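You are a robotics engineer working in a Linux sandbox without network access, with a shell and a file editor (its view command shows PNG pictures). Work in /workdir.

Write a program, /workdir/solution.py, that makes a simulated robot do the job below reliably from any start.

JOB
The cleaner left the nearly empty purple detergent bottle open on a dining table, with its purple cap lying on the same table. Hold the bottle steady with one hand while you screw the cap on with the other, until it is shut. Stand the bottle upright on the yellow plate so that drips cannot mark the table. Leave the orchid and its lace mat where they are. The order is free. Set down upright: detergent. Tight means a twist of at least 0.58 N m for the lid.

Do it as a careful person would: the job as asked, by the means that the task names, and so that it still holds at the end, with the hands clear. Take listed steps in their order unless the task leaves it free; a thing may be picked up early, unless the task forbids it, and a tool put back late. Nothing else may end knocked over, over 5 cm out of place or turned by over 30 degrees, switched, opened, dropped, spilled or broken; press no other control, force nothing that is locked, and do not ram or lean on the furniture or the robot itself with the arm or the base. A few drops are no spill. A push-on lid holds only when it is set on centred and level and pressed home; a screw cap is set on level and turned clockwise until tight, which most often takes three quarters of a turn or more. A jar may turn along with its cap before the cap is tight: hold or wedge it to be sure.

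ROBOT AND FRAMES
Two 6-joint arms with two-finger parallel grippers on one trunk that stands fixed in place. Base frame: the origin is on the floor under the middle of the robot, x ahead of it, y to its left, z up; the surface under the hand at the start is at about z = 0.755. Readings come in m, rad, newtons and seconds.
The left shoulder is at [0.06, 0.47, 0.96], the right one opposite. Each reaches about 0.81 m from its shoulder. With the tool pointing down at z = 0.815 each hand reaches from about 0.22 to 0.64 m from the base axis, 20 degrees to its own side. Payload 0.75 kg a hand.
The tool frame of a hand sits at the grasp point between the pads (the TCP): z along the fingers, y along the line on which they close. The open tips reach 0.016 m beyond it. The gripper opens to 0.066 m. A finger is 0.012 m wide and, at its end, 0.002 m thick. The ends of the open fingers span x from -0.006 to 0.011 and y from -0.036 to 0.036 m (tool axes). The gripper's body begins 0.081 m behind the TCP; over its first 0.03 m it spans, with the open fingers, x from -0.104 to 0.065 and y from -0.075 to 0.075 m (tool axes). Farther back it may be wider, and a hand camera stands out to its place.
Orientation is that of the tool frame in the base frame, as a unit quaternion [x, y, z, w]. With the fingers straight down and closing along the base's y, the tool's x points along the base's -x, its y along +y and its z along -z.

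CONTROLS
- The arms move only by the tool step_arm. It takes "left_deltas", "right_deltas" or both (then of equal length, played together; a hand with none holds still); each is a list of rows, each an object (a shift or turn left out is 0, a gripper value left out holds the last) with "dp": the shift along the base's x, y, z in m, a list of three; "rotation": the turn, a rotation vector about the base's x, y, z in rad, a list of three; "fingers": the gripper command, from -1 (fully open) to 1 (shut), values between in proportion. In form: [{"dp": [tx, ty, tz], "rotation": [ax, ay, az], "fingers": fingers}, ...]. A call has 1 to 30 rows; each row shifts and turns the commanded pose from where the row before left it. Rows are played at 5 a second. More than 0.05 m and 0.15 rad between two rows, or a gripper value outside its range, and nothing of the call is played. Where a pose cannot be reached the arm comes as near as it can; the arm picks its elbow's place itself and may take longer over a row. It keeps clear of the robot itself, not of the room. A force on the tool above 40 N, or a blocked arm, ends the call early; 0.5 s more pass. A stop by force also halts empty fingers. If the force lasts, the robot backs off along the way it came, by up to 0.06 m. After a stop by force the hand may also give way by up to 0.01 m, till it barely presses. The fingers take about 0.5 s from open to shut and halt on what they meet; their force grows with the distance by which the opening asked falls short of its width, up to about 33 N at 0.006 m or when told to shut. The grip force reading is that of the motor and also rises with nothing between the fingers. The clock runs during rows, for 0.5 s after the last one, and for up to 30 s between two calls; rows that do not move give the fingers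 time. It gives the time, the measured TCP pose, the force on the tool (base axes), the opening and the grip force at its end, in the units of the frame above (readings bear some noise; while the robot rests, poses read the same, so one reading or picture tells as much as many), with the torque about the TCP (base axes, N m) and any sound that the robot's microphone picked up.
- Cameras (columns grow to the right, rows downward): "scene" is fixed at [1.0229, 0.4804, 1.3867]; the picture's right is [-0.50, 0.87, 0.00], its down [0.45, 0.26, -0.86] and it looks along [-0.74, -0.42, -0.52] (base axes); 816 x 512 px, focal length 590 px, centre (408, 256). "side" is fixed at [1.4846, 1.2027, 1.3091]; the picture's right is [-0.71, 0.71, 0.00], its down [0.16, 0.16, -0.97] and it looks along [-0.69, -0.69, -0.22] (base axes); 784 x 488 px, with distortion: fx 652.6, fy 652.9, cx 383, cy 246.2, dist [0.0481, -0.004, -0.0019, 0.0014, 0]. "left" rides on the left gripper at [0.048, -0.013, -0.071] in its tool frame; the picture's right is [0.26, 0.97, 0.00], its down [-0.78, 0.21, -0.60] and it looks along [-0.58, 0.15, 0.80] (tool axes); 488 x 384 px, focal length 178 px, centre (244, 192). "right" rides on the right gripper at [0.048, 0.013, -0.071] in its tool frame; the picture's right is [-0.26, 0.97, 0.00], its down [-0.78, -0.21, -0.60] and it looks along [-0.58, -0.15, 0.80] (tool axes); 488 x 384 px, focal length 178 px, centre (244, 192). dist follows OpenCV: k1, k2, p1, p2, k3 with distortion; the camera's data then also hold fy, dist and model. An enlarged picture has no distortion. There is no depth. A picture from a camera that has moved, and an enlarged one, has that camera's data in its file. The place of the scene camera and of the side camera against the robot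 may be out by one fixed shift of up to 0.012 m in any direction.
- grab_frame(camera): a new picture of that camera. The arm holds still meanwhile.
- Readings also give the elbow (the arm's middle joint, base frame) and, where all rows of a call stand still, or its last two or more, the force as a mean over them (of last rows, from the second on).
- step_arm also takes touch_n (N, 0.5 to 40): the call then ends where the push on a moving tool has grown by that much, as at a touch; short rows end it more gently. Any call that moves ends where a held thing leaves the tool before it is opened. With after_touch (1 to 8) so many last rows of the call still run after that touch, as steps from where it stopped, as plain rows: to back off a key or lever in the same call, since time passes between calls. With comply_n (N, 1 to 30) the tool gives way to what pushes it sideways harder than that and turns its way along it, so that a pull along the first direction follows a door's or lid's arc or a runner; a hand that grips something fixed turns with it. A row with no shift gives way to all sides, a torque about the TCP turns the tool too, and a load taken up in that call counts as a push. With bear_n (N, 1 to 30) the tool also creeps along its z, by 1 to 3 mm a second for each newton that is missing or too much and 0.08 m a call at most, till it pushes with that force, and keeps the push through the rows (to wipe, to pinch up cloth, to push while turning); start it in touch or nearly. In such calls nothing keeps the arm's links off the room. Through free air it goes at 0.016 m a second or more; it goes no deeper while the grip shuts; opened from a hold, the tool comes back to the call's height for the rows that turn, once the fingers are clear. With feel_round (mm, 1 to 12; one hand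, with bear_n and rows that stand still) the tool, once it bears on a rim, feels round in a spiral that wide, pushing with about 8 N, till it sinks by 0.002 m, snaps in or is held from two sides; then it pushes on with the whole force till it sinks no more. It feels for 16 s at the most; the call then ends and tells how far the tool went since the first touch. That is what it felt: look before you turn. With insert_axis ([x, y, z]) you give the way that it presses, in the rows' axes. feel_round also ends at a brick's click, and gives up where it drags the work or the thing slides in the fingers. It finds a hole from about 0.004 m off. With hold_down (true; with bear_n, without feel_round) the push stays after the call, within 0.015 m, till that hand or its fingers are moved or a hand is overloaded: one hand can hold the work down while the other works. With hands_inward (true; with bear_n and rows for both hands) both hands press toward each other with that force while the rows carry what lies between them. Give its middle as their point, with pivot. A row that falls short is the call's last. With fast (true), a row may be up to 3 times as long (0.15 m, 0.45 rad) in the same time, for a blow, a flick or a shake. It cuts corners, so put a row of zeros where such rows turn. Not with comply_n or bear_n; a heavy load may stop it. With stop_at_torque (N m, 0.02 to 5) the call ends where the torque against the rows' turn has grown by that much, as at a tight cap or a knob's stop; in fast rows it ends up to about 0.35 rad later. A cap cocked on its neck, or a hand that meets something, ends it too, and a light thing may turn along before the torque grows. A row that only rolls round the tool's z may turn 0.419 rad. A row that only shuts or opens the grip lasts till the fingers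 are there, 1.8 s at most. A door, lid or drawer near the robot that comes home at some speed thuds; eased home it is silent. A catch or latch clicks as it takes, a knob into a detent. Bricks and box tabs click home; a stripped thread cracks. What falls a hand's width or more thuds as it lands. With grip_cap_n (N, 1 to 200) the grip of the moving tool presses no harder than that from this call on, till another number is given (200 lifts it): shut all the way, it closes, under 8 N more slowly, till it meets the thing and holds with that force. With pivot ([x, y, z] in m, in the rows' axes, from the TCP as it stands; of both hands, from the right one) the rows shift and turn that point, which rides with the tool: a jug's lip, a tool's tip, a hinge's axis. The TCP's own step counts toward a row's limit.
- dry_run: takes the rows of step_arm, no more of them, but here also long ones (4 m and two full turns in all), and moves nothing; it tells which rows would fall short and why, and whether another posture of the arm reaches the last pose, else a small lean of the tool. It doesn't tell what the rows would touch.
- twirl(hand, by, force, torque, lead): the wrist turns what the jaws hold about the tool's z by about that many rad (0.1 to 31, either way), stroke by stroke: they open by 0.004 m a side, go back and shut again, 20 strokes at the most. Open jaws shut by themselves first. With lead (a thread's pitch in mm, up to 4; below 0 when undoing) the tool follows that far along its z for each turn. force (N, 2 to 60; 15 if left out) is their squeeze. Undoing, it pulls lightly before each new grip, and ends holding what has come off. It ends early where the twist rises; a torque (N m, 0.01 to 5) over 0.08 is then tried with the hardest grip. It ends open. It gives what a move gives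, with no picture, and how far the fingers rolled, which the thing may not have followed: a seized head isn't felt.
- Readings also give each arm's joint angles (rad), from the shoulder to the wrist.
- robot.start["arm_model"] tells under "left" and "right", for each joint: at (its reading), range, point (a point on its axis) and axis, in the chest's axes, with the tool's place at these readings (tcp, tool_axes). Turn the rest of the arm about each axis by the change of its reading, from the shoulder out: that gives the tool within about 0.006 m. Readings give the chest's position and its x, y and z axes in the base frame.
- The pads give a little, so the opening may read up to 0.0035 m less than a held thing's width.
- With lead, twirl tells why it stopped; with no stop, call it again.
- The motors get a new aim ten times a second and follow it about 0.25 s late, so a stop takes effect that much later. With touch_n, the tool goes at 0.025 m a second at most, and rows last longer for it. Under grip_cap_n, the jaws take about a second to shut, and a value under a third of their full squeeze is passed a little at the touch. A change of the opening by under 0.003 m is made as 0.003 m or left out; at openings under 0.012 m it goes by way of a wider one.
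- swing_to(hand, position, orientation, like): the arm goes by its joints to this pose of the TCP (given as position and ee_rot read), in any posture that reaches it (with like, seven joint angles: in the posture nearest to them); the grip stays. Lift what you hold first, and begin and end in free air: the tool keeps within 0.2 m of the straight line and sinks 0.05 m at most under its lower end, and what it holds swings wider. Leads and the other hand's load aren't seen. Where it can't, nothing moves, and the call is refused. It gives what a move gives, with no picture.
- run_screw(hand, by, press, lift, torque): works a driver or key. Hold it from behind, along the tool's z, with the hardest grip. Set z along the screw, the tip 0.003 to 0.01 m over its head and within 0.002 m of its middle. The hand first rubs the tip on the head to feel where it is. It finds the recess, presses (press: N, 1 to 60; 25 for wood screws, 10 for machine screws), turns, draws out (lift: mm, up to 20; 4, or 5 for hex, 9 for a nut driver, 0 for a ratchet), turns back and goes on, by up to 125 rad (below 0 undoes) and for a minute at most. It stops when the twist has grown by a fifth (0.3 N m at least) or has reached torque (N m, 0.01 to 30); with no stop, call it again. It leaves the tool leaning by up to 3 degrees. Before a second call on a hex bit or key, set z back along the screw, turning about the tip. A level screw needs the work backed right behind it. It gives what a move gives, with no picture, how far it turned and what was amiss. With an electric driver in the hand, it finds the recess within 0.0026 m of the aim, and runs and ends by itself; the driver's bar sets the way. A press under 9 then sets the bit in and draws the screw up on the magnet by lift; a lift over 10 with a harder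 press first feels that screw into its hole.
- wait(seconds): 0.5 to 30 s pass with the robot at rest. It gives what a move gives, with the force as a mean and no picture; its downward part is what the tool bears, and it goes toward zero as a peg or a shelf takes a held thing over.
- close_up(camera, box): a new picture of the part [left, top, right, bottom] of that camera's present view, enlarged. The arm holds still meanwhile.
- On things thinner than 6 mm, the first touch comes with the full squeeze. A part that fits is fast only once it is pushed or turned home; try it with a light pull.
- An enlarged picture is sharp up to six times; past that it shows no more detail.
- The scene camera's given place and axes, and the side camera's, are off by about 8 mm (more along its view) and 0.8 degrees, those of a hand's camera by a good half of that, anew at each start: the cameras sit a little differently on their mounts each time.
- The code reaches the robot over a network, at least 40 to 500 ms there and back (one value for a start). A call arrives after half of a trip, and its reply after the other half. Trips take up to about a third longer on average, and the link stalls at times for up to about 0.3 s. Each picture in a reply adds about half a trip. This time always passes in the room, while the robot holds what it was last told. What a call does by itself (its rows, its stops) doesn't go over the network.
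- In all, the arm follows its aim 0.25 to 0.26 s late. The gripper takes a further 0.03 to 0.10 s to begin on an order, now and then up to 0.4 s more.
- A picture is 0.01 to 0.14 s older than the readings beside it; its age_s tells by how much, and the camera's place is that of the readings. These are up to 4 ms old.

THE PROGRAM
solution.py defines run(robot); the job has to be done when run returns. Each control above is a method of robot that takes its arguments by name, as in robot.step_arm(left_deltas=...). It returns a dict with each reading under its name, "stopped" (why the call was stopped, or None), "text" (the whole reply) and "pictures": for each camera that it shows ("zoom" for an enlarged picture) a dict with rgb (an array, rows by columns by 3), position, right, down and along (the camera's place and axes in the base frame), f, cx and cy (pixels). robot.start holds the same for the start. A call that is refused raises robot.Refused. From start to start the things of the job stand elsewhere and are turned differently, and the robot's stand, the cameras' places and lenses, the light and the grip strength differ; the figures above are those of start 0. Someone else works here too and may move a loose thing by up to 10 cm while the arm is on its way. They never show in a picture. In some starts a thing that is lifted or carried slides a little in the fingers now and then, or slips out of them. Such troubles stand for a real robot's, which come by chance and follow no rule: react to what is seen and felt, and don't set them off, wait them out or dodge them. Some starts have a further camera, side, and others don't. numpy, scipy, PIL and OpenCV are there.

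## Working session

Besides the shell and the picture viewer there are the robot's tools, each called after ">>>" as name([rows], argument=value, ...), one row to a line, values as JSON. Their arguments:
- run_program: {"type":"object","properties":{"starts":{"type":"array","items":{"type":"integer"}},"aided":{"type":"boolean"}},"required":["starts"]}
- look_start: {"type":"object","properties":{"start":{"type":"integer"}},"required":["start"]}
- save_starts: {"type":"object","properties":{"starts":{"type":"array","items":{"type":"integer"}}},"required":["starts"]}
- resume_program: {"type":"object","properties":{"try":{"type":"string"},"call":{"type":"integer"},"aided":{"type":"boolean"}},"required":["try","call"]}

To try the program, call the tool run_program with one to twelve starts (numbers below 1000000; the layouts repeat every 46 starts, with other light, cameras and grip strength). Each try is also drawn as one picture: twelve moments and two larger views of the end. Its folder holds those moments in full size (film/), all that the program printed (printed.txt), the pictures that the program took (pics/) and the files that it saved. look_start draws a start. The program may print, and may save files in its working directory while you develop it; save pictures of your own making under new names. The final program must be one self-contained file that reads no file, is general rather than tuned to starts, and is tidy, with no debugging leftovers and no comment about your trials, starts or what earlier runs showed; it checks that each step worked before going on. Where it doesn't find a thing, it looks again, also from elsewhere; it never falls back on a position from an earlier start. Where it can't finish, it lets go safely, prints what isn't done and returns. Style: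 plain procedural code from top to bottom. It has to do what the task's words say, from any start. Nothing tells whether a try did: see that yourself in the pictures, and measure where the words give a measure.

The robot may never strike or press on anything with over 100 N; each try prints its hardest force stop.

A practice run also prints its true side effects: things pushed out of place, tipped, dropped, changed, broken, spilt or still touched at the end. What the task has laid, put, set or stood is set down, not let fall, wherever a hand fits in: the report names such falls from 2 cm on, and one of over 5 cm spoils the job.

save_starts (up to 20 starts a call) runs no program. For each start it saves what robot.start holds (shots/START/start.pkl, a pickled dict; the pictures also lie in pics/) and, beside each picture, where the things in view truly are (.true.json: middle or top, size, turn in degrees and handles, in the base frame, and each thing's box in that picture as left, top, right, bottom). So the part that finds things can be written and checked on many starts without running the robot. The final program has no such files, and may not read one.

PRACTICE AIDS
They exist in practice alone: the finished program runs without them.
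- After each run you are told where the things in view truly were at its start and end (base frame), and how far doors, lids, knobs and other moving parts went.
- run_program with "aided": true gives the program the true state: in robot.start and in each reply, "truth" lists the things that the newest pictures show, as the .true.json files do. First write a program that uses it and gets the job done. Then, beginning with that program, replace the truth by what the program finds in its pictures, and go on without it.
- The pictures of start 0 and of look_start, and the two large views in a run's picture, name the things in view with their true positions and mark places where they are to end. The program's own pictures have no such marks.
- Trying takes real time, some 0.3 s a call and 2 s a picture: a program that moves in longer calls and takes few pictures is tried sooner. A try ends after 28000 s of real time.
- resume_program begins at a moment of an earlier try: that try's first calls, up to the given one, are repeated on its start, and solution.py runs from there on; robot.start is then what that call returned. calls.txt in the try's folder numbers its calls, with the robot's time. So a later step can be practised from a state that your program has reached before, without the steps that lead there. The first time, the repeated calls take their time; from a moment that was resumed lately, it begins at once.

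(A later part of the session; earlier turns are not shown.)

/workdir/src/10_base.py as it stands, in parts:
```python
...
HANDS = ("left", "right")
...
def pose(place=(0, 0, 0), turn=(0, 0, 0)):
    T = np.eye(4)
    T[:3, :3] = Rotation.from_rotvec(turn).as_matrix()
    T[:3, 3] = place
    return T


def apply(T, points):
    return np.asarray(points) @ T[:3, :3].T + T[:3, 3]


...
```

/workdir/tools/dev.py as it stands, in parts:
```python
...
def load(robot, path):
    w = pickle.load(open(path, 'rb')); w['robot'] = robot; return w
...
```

View /tmp/m.png

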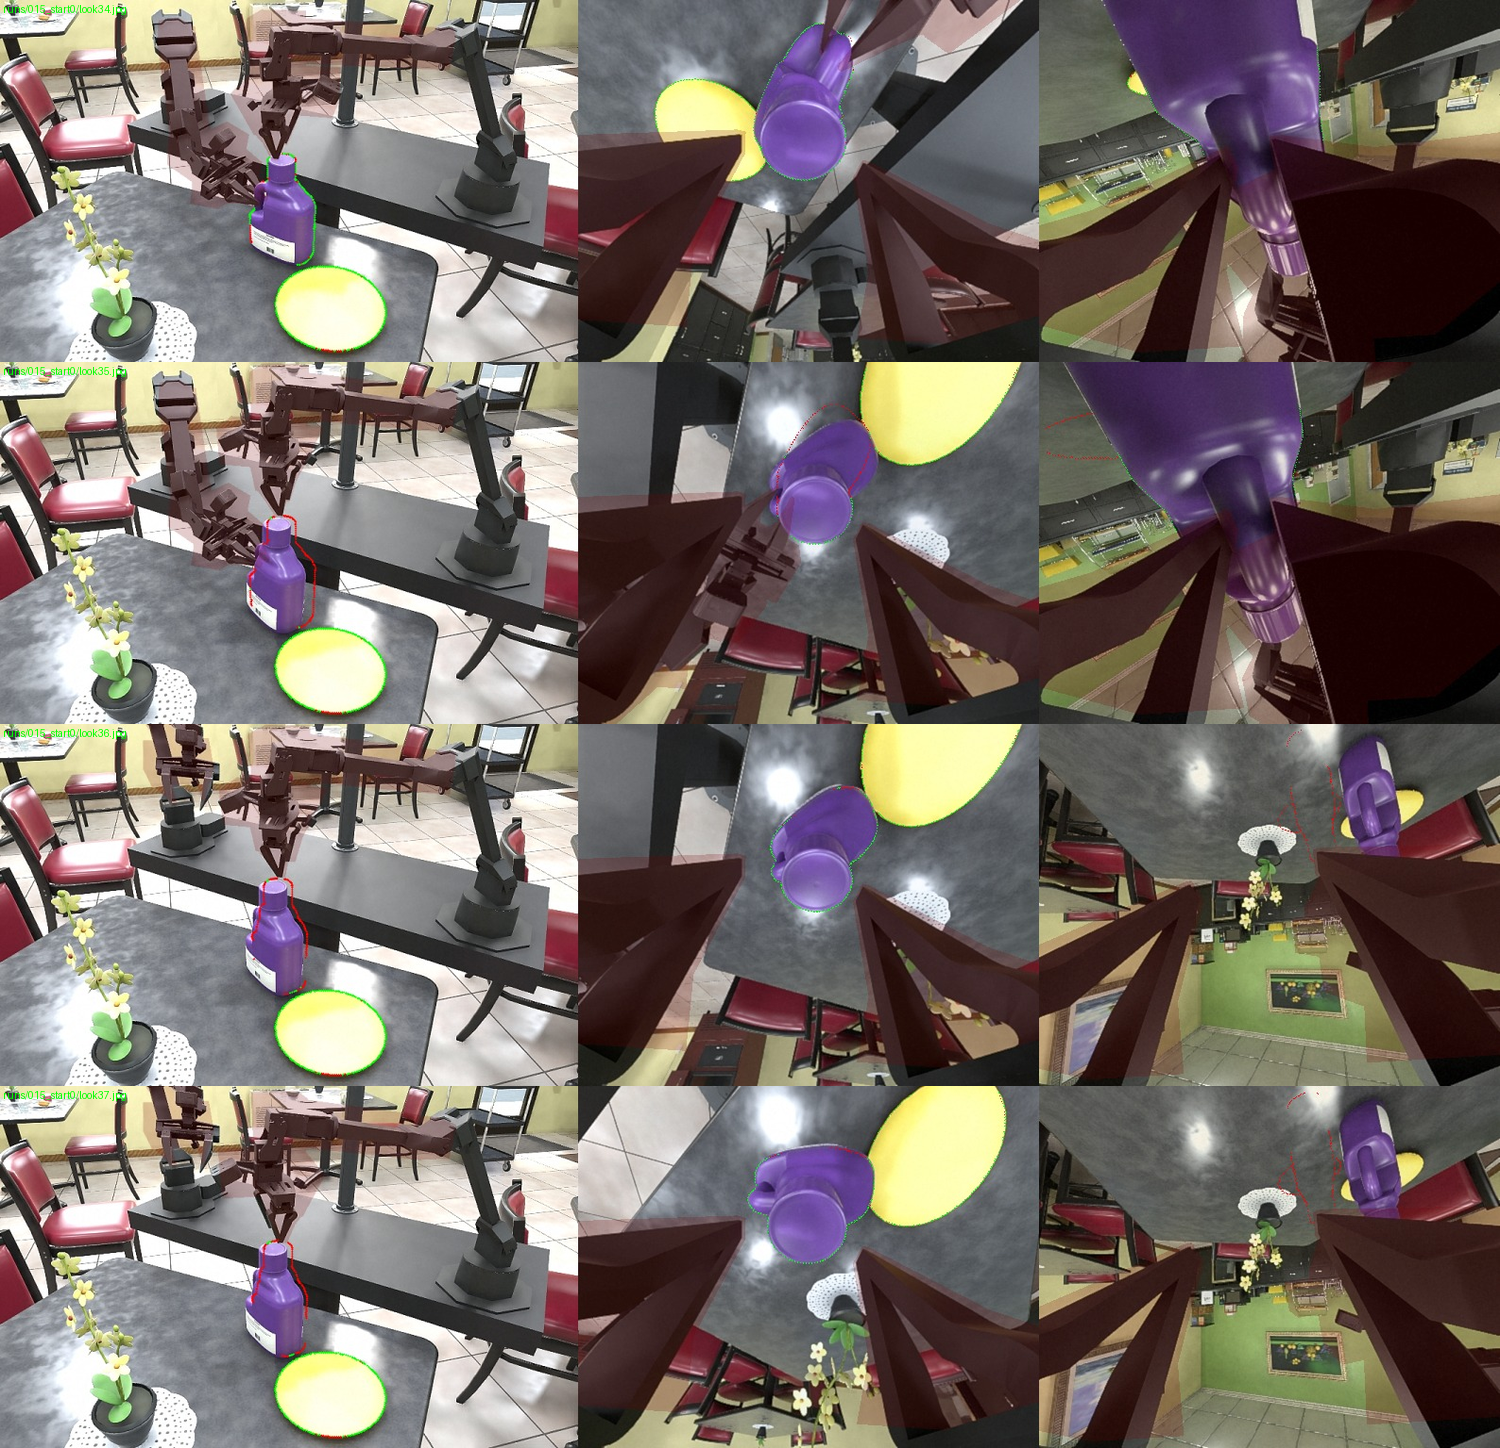

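```bash
cd /workdir && cat > /tmp/jo.py <<'E'
exec(open('/workdir/tools/lib.py').read())
st=pickle.load(open('/workdir/shots/0/start.pkl','rb'))
print(st['arm_model']['left'].keys()); 
for k,v in st['arm_model']['left'].items(): print(k,v)
def jac(st,hand,q):
    m=st['arm_model'][hand]; T=np.eye(4); cols=[]; ax=[]
    for a,p,d,v in zip(m['at'],m['point'],m['axis'],q):
        p=np.array(p);d=np.array(d)
        ax.append((apply(T,p),T[:3,:3]@d))
        T=T@pose(p)@pose(turn=d*(v-a))@pose(-p)
    tcp=apply(T,m['tcp'])
    return np.array([np.r_[np.cross(d,tcp-p),d] for p,d in ax]).T, tcp+st['chest position']
for s in (0,2,9):
    st=pickle.load(open(f'/workdir/shots/{s}/start.pkl','rb'))
    H=pickle.load(open(f'/workdir/runs/015_start{s}/hist.pkl','rb'))
    for hand in HANDS:
        D=[(n,jac(st,hand,now[hand+'_joint angles'])[0],e[hand],np.array(now[hand+'_position']),held) for n,(now,e,sg,held) in enumerate(H) if hand in sg and (n<28)]
        W=np.r_[[1/.002]*3,[1/.012]*3]
        A=np.vstack([W[:,None]*d[1] for d in D]+[np.eye(7)/.05]); b=np.concatenate([W*d[2] for d in D]+[np.zeros(7)])
        x=np.linalg.lstsq(A,b,rcond=None)[0]
        print(s,hand,'offsets',np.degrees(x))
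        last=None
        for n,J,e,p,held in D:
            if last is not None and np.linalg.norm(p-last)<.02: continue
            last=p
            r=e-J@x
            print('   ',n,p*1000,'err',np.r_[e[:3]*1000,np.degrees(e[3:])],'res',np.r_[r[:3]*1000,np.degrees(r[3:])],held)
E
python3 /tmp/jo.py
```

```text
dict_keys(['at', 'range', 'point', 'axis', 'slides', 'tcp', 'tool_axes'])
at [0.8779, 0.14835, 0.0, 1.28404, -0.00035, 1.71932, 0.8765]
range [[-3.05433, 3.05433], [-1.81514, 1.22173], [0.0, 0.0], [0.03491, 3.10669], [-3.05433, 3.05433], [-1.8326, 2.19911], [-3.05433, 3.05433]]
point [[0.06, 0.47, -0.048], [0.06, 0.47, 0.0], [0.06, 0.47, 0.0], [0.1259, 0.3906, 0.2879], [0.2525, 0.2382, 0.3155], [0.3157, 0.1619, 0.3293], [0.3151, 0.1628, 0.2245]]
axis [[0.0, 0.0, -1.0], [0.7694, 0.6388, 0.0], [0.0, 0.0, 0.0], [0.7694, 0.6388, 0.0], [-0.6326, 0.7621, -0.1379], [0.7694, 0.6388, 0.0003], [0.0063, -0.0081, 0.9999]]
slides [False, False, False, False, False, False, False]
tcp [0.3146, 0.1636, 0.1295]
tool_axes [[-1.0, 0.0005, 0.0055], [0.0006, 1.0, 0.0081], [-0.0055, 0.0081, -1.0]]
0 left offsets [-0.9 -0.7  0.   0.8  1.7 -0.7 -0.9]
    0 [ 320.3  268.8 1079. ] err [ 1.6  2.8 -0.  -1.9  0.3  0.6] res [ 2.2  1.2 -0.5 -0.6  0.3  0.1] []
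    1 [506.1  96.3 835.1] err [ 1.5  3.1  1.7 -1.7  0.6  0.7] res [-0.5 -0.1 -0.7 -0.2 -0.1  0.2] []
    4 [500.  172.2 832.5] err [ 0.3  3.3  1.3 -1.6  0.1  0.7] res [-0.7 -0.3 -0.9 -0.2 -0.3 -0.1] ['cap']
    5 [484.  256.2 828.6] err [-0.8  4.3  2.  -2.1 -0.9  0.4] res [-0.8  0.8  0.1 -0.8 -1.1 -0.5] ['cap']
    6 [469.8 271.8 842.4] err [ 1.1  3.3  1.1 -1.7  0.   0.5] res [ 1.5  0.  -0.5 -0.3 -0.1 -0.5] []
    7 [425.1 -35.  998.7] err [ 0.4  4.7  0.1 -1.3  0.8  0.3] res [-2.6  0.5 -0.2 -0.6 -0.3  0.3] []
    9 [454.7 -49.7 991.1] err [ 1.   4.8  1.4 -1.3  0.8 -0.2] res [-2.5  0.7  0.7 -0.6 -0.2 -0.1] ['bottle']
    10 [444.6 -27.  986.6] err [ 1.3  5.5  2.5 -1.7  0.6 -0.3] res [-2.   1.   0.4 -0.7 -0.2 -0.6] ['bottle']
    11 [428.4  -0.7 999.8] err [ 1.9  5.3  3.5 -1.8  0.6 -0.1] res [-1.9  0.6 -0.1 -0.6  0.2 -0.8] ['bottle']
    12 [412.8  18.7 995.2] err [ 3.2  5.   4.6 -1.8  0.7  0.2] res [-1.   1.   0.1 -0.4  0.4 -0.7] ['bottle']
    13 [ 397.2   43.2 1009.5] err [ 4.3  4.1  5.4 -1.7  0.7  0.2] res [ 0.4  1.   0.4 -0.2  0.5 -0.7] ['bottle']
    14 [388.9  63.5 988.4] err [ 3.5  3.   6.  -1.8  0.8  0. ] res [ 0.   1.   0.6  0.1  0.6 -0.8] ['bottle']
    15 [377.1  93.1 989.6] err [ 3.1  2.2  5.9 -1.8  0.8 -0. ] res [ 0.4  0.9  0.8  0.2  0.5 -0.8] ['bottle']
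    16 [406.9 119.2 998.1] err [ 2.7  1.5  4.9 -1.9  1.   0.1] res [ 0.3 -0.  -0.2  0.2  0.7 -0.5] []
    17 [ 317.7  267.9 1069.5] err [ 2.3  4.1  0.6 -2.   0.5  0.3] res [ 3.2  2.4  0.6 -0.6  0.4 -0.2] []
    20 [482.4 264.  841.9] err [ 2.   2.5  1.8 -1.7  0.4  0.3] res [ 2.3 -0.1  0.  -0.2  0.1 -0.5] []
    22 [ 389.2   96.7 1069.8] err [ 1.4  3.8  2.  -1.5  1.  -0.3] res [ 0.3  1.8  0.2 -0.1  0.1  0.1] ['cap']
    23 [ 382.    97.  1018.6] err [ 1.2  3.2  1.4 -1.4  1.2 -0.2] res [ 0.3  1.2 -0.1  0.1  0.2 -0. ] ['cap']
    25 [374.1  98.1 980.2] err [ 0.4  3.3  0.7 -1.4  0.9  0.3] res [-0.1  1.3 -0.7  0.1 -0.1  0.1] ['cap']
    27 [ 375.4   99.1 1017.6] err [-0.2  2.2 -0.1 -1.3  0.8 -0.1] res [-0.9  0.2 -1.7  0.2 -0.1 -0. ] []
0 right offsets [-1.4  0.8  0.  -1.5  2.1  3.9  2.5]
    0 [ 280.4 -211.3 1081.2] err [ 0.4 -2.2 -2.2  0.6  5.3 -2.5] res [ 1.   0.8 -0.9  0.2  0.1  0. ] []
    17 [361.9 -13.8 888.9] err [13.7 -2.7 14.3  5.5  3.6 -1.8] res [-0.7 -3.4 -0.9  0.6  0.5 -0.1] []
    18 [353.    0.9 870.1] err [13.7  1.2 15.7  5.   3.7 -1.9] res [-0.2 -1.2  1.2  0.2  0.4  0. ] []
    19 [355.3  32.1 857.4] err [13.4  1.8 16.3  4.9  3.6 -2. ] res [-0.6 -0.4  2.   0.   0.3 -0.2] []
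2 left offsets [-0.8 -1.3  0.   1.6  3.2 -1.8  0.9]
    0 [ 320.7  269.3 1079. ] err [-0.3 -0.2  5.4 -4.3  0.9  2.1] res [ 2.5  1.2  3.6 -0.4  0.1 -0.1] []
    1 [542.  133.3 829.2] err [-2.2 -1.6  2.9 -4.   0.3  2.1] res [-2.   0.5 -1.9 -0.4 -0.4 -0.4] []
    4 [538.5 209.1 827.4] err [-0.8 -1.3  3.  -3.7  0.2  2.9] res [-0.2  0.3 -1.8 -0.2  0.  -0.1] ['cap']
    5 [517.6 295.2 827.2] err [ 0.2 -1.   2.7 -3.3 -0.3  3. ] res [ 1.3 -0.1 -1.6 -0.1  0.1 -0.5] ['cap']
    6 [508.1 311.5 841.6] err [ 0.3 -1.7  2.2 -3.1 -0.4  2.9] res [ 1.8 -0.5 -1.9  0.1  0.1 -0.6] []
    7 [ 467.2   -8.1 1001.9] err [-1.7  1.   6.7 -4.2  1.4  2.8] res [-1.8 -0.5  0.1 -0.6 -0.5  0.9] []
    9 [488.3 -36.4 977.9] err [-1.7  3.2  6.8 -4.6  1.9  1.8] res [-2.3  2.4 -0.2 -1.  -0.   0.2] ['bottle']
    10 [471.8  -5.7 992.3] err [-3.   3.4  4.1 -4.3  1.9  1.7] res [-1.6  1.9  1.6 -0.8 -0.3  0.6] ['bottle']
    11 [456.7  25.9 993.7] err [-4.3  3.1 -0.3 -4.2  1.8  1.1] res [-2.1  1.1  1.1 -0.9 -0.6  0.3] ['bottle']
    12 [ 442.6   59.6 1007.7] err [-4.4  2.2 -2.6 -3.8  1.9  0.9] res [-2.2  0.4  1.  -0.6 -0.3  0.3] ['bottle']
    13 [ 427.2   89.  1003.6] err [-3.9  2.7 -5.4 -3.5  1.7  0.9] res [-2.1  0.9 -0.8 -0.4 -0.5  0.3] ['bottle']
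    15 [ 383.7   90.1 1008.6] err [-3.2  2.2 -3.5 -3.5  1.5  0.9] res [-3.3  1.5  0.3 -0.7 -0.5  0.7] []
    16 [ 325.8  265.8 1082.7] err [-2.   1.   3.1 -4.4  0.7  1.7] res [ 1.5  2.6  1.9 -0.5 -0.1 -0.3] []
    19 [519.6 303.5 838.2] err [-1.1 -1.8  0.6 -3.4 -0.2  1.9] res [ 0.9  0.7 -2.4 -0.1  0.2 -1.1] []
    21 [ 418.2  133.7 1065.5] err [-3.4 -0.7  2.5 -3.6  1.1  0.9] res [-1.1  2.1 -0.4 -0.3  0.   0. ] ['cap']
    22 [ 422.6  127.2 1024.9] err [-3.  -0.6  2.3 -3.5  1.3  0.8] res [-0.8  2.2 -0.3 -0.2  0.2 -0.3] ['cap']
    26 [407.8 130.6 977.7] err [-4.3 -1.2  1.4 -3.5  1.2  1.5] res [-0.9  1.2 -0.7 -0.1  0.  -0.4] ['cap']
2 right offsets [ 0.2  0.2 -0.  -0.  -0.5  0.3 -3.2]
    0 [ 280.7 -210.1 1081.1] err [-0.1  2.8 -0.6 -2.7 -1.6  2.4] res [ 0.5  2.7  1.6 -0.7  0.3 -0.2] []
    16 [407.5  13.9 890. ] err [-3.9 -2.5 -2.8 -0.5 -3.2  1.5] res [-0.2 -3.6 -0.4 -0.3 -0.1  0. ] []
    18 [409.4  63.8 872.4] err [-4.2 -0.6 -1.4 -0.7 -3.4  1.4] res [-0.3 -1.7  1.2 -0.6 -0.3 -0.1] []
9 left offsets [-0.9 -0.6 -0.   0.6  3.1 -2.1 -0.6]
    0 [ 318.4  271.  1076.8] err [ 2.3 -0.8  4.6 -3.9 -0.8  1. ] res [-0.2  2.4 -0.7 -0.5 -0.3 -0.2] []
    1 [517.7 162.1 832.1] err [ 2.5 -3.   0.6 -3.8  0.2  1.1] res [-1.1  1.4 -1.3 -0.2  0.2  0.1] []
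    4 [504.6 249.4 832.5] err [ 3.9 -2.2  1.9 -3.6  0.3  1.1] res [ 0.4  1.5  0.  -0.2  0.8 -0.5] ['cap']
    5 [484.1 328.5 823.9] err [ 4.6 -2.2  1.4 -3.3 -0.5  1.1] res [ 1.1  1.1 -0.1 -0.1  0.6 -0.8] ['cap']
    6 [484.1 338.8 843. ] err [ 5.2 -2.7  1.3 -3.2 -0.4  1.2] res [ 1.9  0.8  0.   0.1  0.7 -0.6] []
    7 [ 377.1    0.2 1012.8] err [ 0.6 -3.7  3.7 -3.9  1.1  0.8] res [-0.9  0.8 -0.4 -0.6 -0.2  0.7] []
    9 [388.7 -11.8 985.2] err [ 1.  -3.7  3.7 -3.8  1.1  0.4] res [-0.9  0.8 -0.1 -0.5 -0.2  0.4] ['bottle']
    10 [386.2  24.2 983.4] err [-0.1 -4.   1.7 -3.7  1.1  0.4] res [-1.   0.3 -0.1 -0.5 -0.3  0.3] ['bottle']
    11 [379.7  62.1 996.7] err [-0.6 -4.1  0.4 -3.5  1.5  0.1] res [-0.6 -0.2  0.4 -0.4 -0.1  0.1] ['bottle']
    12 [376.4  95.3 992.5] err [-1.6 -3.9 -1.1 -3.6  1.4  0. ] res [-1.1 -0.1  0.4 -0.4 -0.3  0. ] ['bottle']
    13 [376.5 123.  995.5] err [-1.9 -4.1 -1.6 -3.7  1.2 -0. ] res [-1.2 -0.3  0.9 -0.5 -0.5  0. ] ['bottle']
    15 [ 356.9  125.7 1015.8] err [-1.9 -4.8 -1.7 -3.6  1.5 -0.3] res [-1.  -0.8  0.8 -0.5 -0.2 -0.1] []
    16 [ 323.2  276.  1092.3] err [ 2.4 -2.8  7.4 -3.7 -0.5  0.8] res [ 0.5  1.1  2.3 -0.2 -0.  -0.1] []
    19 [486.3 341.1 835.1] err [ 4.6 -2.4  1.2 -3.5 -0.8  0.8] res [ 1.1  1.1 -0.1 -0.3  0.3 -1.1] []
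    21 [ 387.9  132.8 1067.9] err [ 0.2 -4.8  2.  -3.8  0.8 -0.3] res [-1.1  0.5  0.6 -0.2  0.1  0.1] ['cap']
    22 [ 382.3  134.2 1021.2] err [-0.5 -5.2  0.2 -3.6  1.  -0. ] res [-1.3  0.1 -0.2 -0.   0.1 -0. ] ['cap']
    25 [376.5 136.7 978.4] err [-0.  -5.2  0.2 -3.7  0.7  0.7] res [-0.6  0.1 -0.7 -0.1 -0.2  0.1] ['cap']
    27 [ 377.9  139.9 1025.1] err [-0.  -5.5 -0.4 -3.4  0.4  0.9] res [-0.7  0.  -1.6  0.2 -0.4  0.7] []
9 right offsets [-0.5 -0.9  0.   0.8  2.1 -2.7 -0.1]
    0 [ 279.9 -209.8 1081.7] err [ 0.8  1.   8.9  3.3  0.2 -1.4] res [-0.9 -1.   1.9 -0.   0.8 -0.2] []
    16 [363.8  12.2 872. ] err [11.7 -7.4  1.2 -1.5  0.7 -3.5] res [ 0.  -1.1  1.2 -0.3  0.2  0. ] []
    17 [356.6  34.  873.4] err [11.7 -7.1  0.2 -1.4  0.8 -3.5] res [-0.5 -1.5  0.2 -0.1  0.3 -0. ] []
    18 [360.6  70.2 874. ] err [11.7 -6.8 -0.8 -1.3  0.5 -3.5] res [-1.1 -1.5 -1.5 -0.2 -0.1 -0. ] []
```

```bash
cd /workdir && cat >> /tmp/jo.py <<'E'
print('=========== predict from the first look only')
for s in (0,2,9):
    st=pickle.load(open(f'/workdir/shots/{s}/start.pkl','rb'))
    H=pickle.load(open(f'/workdir/runs/015_start{s}/hist.pkl','rb'))
    for hand in HANDS:
        D=[(n,jac(st,hand,now[hand+'_joint angles'])[0],e[hand],np.array(now[hand+'_position']),held) for n,(now,e,sg,held) in enumerate(H) if hand in sg and not held]
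        W=np.r_[[1/.002]*3,[1/.01]*3]
        pr=np.array([.015,.015,.01,.02,.04,.04,.04])
        A=np.vstack([W[:,None]*d[1] for d in D[:1]]+[np.diag(1/pr)]); b=np.concatenate([W*d[2] for d in D[:1]]+[np.zeros(7)])
        x=np.linalg.lstsq(A,b,rcond=None)[0]
        print(s,hand,'offsets',np.degrees(x))
        last=None
        for n,J,e,p,held in D:
            if last is not None and np.linalg.norm(p-last)<.02 and n<27: continue
            last=p
            r=e-J@x; r0=e-D[0][2]
            print('   ',n,p*1000,'const',np.r_[r0[:3]*1000,np.degrees(r0[3:])],'model',np.r_[r[:3]*1000,np.degrees(r[3:])],held)
E
python3 /tmp/jo.py | sed -n '/=====/,$p' | sed -E 's/ +/ /g' | awk '/right offsets/{r=1} /left offsets/{r=0} r|| NR%2==0' | head -80
```

```text
0 left offsets [-0.9 -0.3 -0. 0.5 1.6 -0.6 -0.4]
 1 [506.1 96.3 835.1] const [-0.1 0.3 1.7 0.3 0.2 0.1] model [-1.4 -0.3 1.7 -0.3 -0.1 -0.2] []
 7 [425.1 -35. 998.7] const [-1.2 1.9 0.1 0.6 0.5 -0.3] model [-3.8 1.1 1.8 -0.5 -0.3 -0.1] []
 17 [ 317.7 267.9 1069.5] const [ 0.8 1.3 0.6 -0. 0.2 -0.3] model [ 1.5 3. 0.7 -0.6 0.2 -0.6] []
 26 [374.1 98.1 980.2] const [-2.2 0.7 -0.8 0.6 0.2 -0.4] model [-2.5 1.9 -0.5 -0. -0.4 -0.5] []
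 28 [ 375. 98.4 1021.6] const [-2. -1.5 -0.2 0.8 0.4 -0.5] model [-2.5 -0.1 0.1 0.2 -0.2 -0.3] []
 31 [ 376.9 99.2 1035.9] const [-11.5 4.9 1.1 1.4 1.3 -5.4] model [-12.1 6.3 1.2 0.8 0.8 -5.2] []
 33 [ 392.1 86.2 1017.4] const [-11.2 4.8 1.9 0.7 0.9 -4.4] model [-12. 6. 2.1 0.1 0.3 -4.2] []
 39 [ 321.1 267.9 1086.6] const [ 0.2 1.9 0.5 -0.1 0. -0.3] model [ 0.9 3.7 0.5 -0.7 0. -0.5] []
0 right offsets [-1. 0.6 -0. -0.8 1.7 2.6 3. ]
 0 [ 280.4 -211.3 1081.2] const [0. 0. 0. 0. 0. 0.] model [ 1.4 -0.2 0.8 -0.2 0.6 0.1] []
 17 [361.9 -13.8 888.9] const [13.3 -0.4 16.5 4.8 -1.7 0.7] model [ 3.8 -2. 5.8 2.2 -0. -0. ] []
 18 [353. 0.9 870.1] const [13.3 3.4 17.9 4.4 -1.6 0.6] model [ 4.2 0.7 7.7 1.8 -0.1 0.1] []
 19 [355.3 32.1 857.4] const [13. 4. 18.5 4.2 -1.7 0.5] model [ 3.8 1.5 8.6 1.7 -0.2 -0.1] []
 27 [355.7 33.7 857.3] const [12.3 4.1 18.6 3.7 -2.2 0.7] model [ 3.1 1.7 8.6 1.1 -0.8 0.1] []
 28 [355.7 33.7 857.2] const [12.5 4. 18.6 3.6 -2.2 0.7] model [ 3.4 1.6 8.7 1.1 -0.7 0.2] []
 29 [355.7 33.7 857.2] const [12.8 4.2 18.7 3.5 -2.2 0.8] model [ 3.7 1.8 8.7 1. -0.8 0.2] []
 0 [ 320.7 269.3 1079. ] const [0. 0. 0. 0. 0. 0.] model [-0.1 1.7 -0.3 -0.6 -0. -0.2] []
 6 [508.1 311.5 841.6] const [ 0.7 -1.5 -3.3 1.2 -1.2 0.8] model [-2.2 -0.8 -3. -0.1 0. -0.8] []
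 15 [ 383.7 90.1 1008.6] const [-2.8 2.4 -8.9 0.8 0.6 -1.2] model [-4.3 1.5 -1.6 -0.7 0. -0.2] []
 19 [519.6 303.5 838.2] const [-0.7 -1.7 -4.8 0.9 -1.1 -0.2] model [-2.7 0.2 -3.6 -0.4 0.2 -1.4] []
 28 [ 409.8 133.3 1016.1] const [-4.9 -0.7 -5.5 1.2 -0.1 0.3] model [-4.7 1.6 -4.4 -0. -0.2 0.4] []
 30 [ 411.1 131.3 1014.1] const [-4.7 1.4 -4.5 0.3 -0. -0.5] model [-4.5 3.7 -3.3 -1. -0.1 -0.3] []
 32 [ 410.3 134.3 1038.3] const [-1.9 -3.5 -3. 1.7 1.2 -2. ] model [-1.7 -1.3 -2.1 0.4 1.1 -1.6] []
 34 [ 437.9 122.6 1019.2] const [-2.8 -0.7 -3.8 0.7 0.4 -1.2] model [-3.1 1.2 -2.8 -0.5 0.3 -0.8] []
 40 [ 322.8 271.6 1089.8] const [-1.9 -1.4 -2. -0. -0.4 -0.1] model [-1.3 0.7 -1.7 -0.6 -0.4 -0.1] []
2 right offsets [ 0.7 0.6 0. -0.7 -1.4 0.8 -2. ]
 0 [ 280.7 -210.1 1081.1] const [0. 0. 0. 0. 0. 0.] model [ 0.2 1.1 0.4 -0.4 0.1 0. ] []
 16 [407.5 13.9 890. ] const [-3.8 -5.3 -2.2 2.2 -1.6 -0.9] model [ 4.6 -7.8 -0.2 -0.4 -0.7 -1.1] []
 18 [409.4 63.8 872.4] const [-4.1 -3.4 -0.8 1.9 -1.8 -1. ] model [ 5. -5.8 1.7 -0.6 -0.8 -1.2] []
 27 [410.2 65. 872.4] const [-4.7 -3. -1. 1.7 -2. -0.9] model [ 4.5 -5.3 1.4 -0.8 -1. -1.2] []
 31 [406. 67.9 875. ] const [-4.3 -1.7 -2.4 1.3 -2.6 -0.7] model [ 4.9 -4. 0. -1.3 -1.6 -0.9] []
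 32 [ 287.1 -211.2 1095.6] const [-9.9 2.9 -5.3 0.5 0.2 -1.5] model [-9.8 4.2 -4.8 0.2 0.2 -1.4] []
 33 [ 287. -210.9 1097.2] const [-6.6 3.3 -4.6 0.5 0.1 -1. ] model [-6.5 4.6 -4.1 0.1 0.1 -0.9] []
 34 [ 287.1 -210.8 1097.9] const [-5. 2.5 -4.6 0.4 0. -0.7] model [-4.9 3.8 -4.1 0.1 0. -0.6] []
 39 [ 286.4 -210.8 1102.1] const [-2.2 5.5 -3.3 0.1 -0.2 -0.4] model [-2.2 6.8 -2.8 -0.2 -0.1 -0.3] []
 40 [ 286.4 -210.8 1102.2] const [-2.2 5.4 -3.1 0.1 -0.2 -0.4] model [-2.1 6.6 -2.6 -0.2 -0.1 -0.3] []
9 left offsets [-0.8 -0.7 0. 0.6 2.6 -2.1 -0.3]
 1 [517.7 162.1 832.1] const [ 0.2 -2.2 -4. 0. 1.1 0.1] model [-1.3 1.3 -2.2 -0.5 0.6 0.1] []
 7 [ 377.1 0.2 1012.8] const [-1.7 -2.9 -1. -0.1 1.9 -0.2] model [-1. 0.5 -1.3 -0.8 0.2 0.5] []
 16 [ 323.2 276. 1092.3] const [ 0.1 -2. 2.8 0.2 0.3 -0.2] model [ 0.6 0.4 2.3 -0.5 0.1 -0.2] []
 26 [376.5 136.7 978.4] const [-2.8 -4. -5.9 0.2 1.4 -0.4] model [-1.3 0.2 -3. -0.3 0.1 -0.1] []
 28 [ 377.4 134.7 1030.9] const [-1.8 -6.2 -5.4 0.2 0.8 -0.6] model [-0.8 -1.9 -2.6 -0.3 -0.4 0. ] []
 31 [ 382.2 137.1 1035.2] const [-10.4 -3.7 -5. 1.2 2.1 -3.7] model [-9.4 0.5 -2.3 0.7 0.9 -3. ] []
 33 [ 396.4 125.4 1020.2] const [-3.9 -4.1 -4.5 0.3 1.5 -1.2] model [-2.9 -0.1 -1.8 -0.3 0.3 -0.5] []
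 39 [ 318.5 272.1 1087.2] const [-2.2 -3.3 -0.7 0.1 -0.3 -0. ] model [-1.3 -0.6 -0.7 -0.5 -0.5 0.1] []
9 right offsets [-0.3 -0.8 -0. -0.1 1.6 -1.3 0.9]
 0 [ 279.9 -209.8 1081.7] const [0. 0. 0. 0. 0. 0.] model [-0.1 -0.9 -0.1 0.3 -0. 0.1] []
 16 [363.8 12.2 872. ] const [10.9 -8.4 -7.7 -4.9 0.5 -2.1] model [ 1.8 -5.9 -5.2 -1.8 -0.2 -0.9] []
 17 [356.6 34. 873.4] const [10.9 -8.1 -8.7 -4.7 0.6 -2.2] model [ 1.5 -5.8 -6.3 -1.6 -0.2 -1. ] []
 18 [360.6 70.2 874. ] const [10.9 -7.8 -9.7 -4.6 0.3 -2.2] model [ 1.5 -5.7 -8.1 -1.6 -0.6 -1. ] []
 27 [361. 72.3 873.7] const [ 9.5 -8.7 -10.7 -3.5 -1. -2.7] model [ 0.1 -6.6 -9.1 -0.5 -1.9 -1.5] []
 28 [361. 72.3 873.7] const [ 10.2 -8.7 -10.7 -3.4 -1.1 -2.8] model [ 0.8 -6.6 -9.1 -0.4 -2. -1.7] []
 29 [361. 72.3 873.7] const [ 10.3 -8.8 -10.7 -3.4 -1.2 -2.8] model [ 0.9 -6.7 -9.1 -0.4 -2.1 -1.7] []
 30 [357.7 74. 875.2] const [ 6.7 -8.1 -12.9 -2.2 -2.2 -2.1] model [ -2.7 -6.1 -11.3 0.8 -3.1 -1. ] []
 31 [ 275.5 -199.6 1095. ] const [ 2.7 -10.8 -11.6 2. 0.2 2.6] model [ 2.9 -11.8 -11.7 2.3 0. 2.6] []
 32 [ 275.4 -199.7 1097.1] const [ 3.5 -10.8 -12.4 2. -0. 1.6] model [ 3.8 -11.8 -12.5 2.4 -0.2 1.6] []
 33 [ 275.6 -199.7 1097.9] const [ 3.6 -11.1 -11.6 2. 0.1 1.4] model [ 3.9 -12.1 -11.8 2.3 -0. 1.4] []
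 38 [ 275.2 -200.1 1101.7] const [ 5.1 -4.1 -10.7 0.9 -0.5 1. ] model [ 5.5 -5. -10.9 1.2 -0.6 1. ] []
 39 [ 275.2 -200.3 1101.8] const [ 5.6 -2.3 -10.3 0.8 -0.6 1.1] model [ 6. -3.2 -10.5 1.1 -0.7 1. ] []
```

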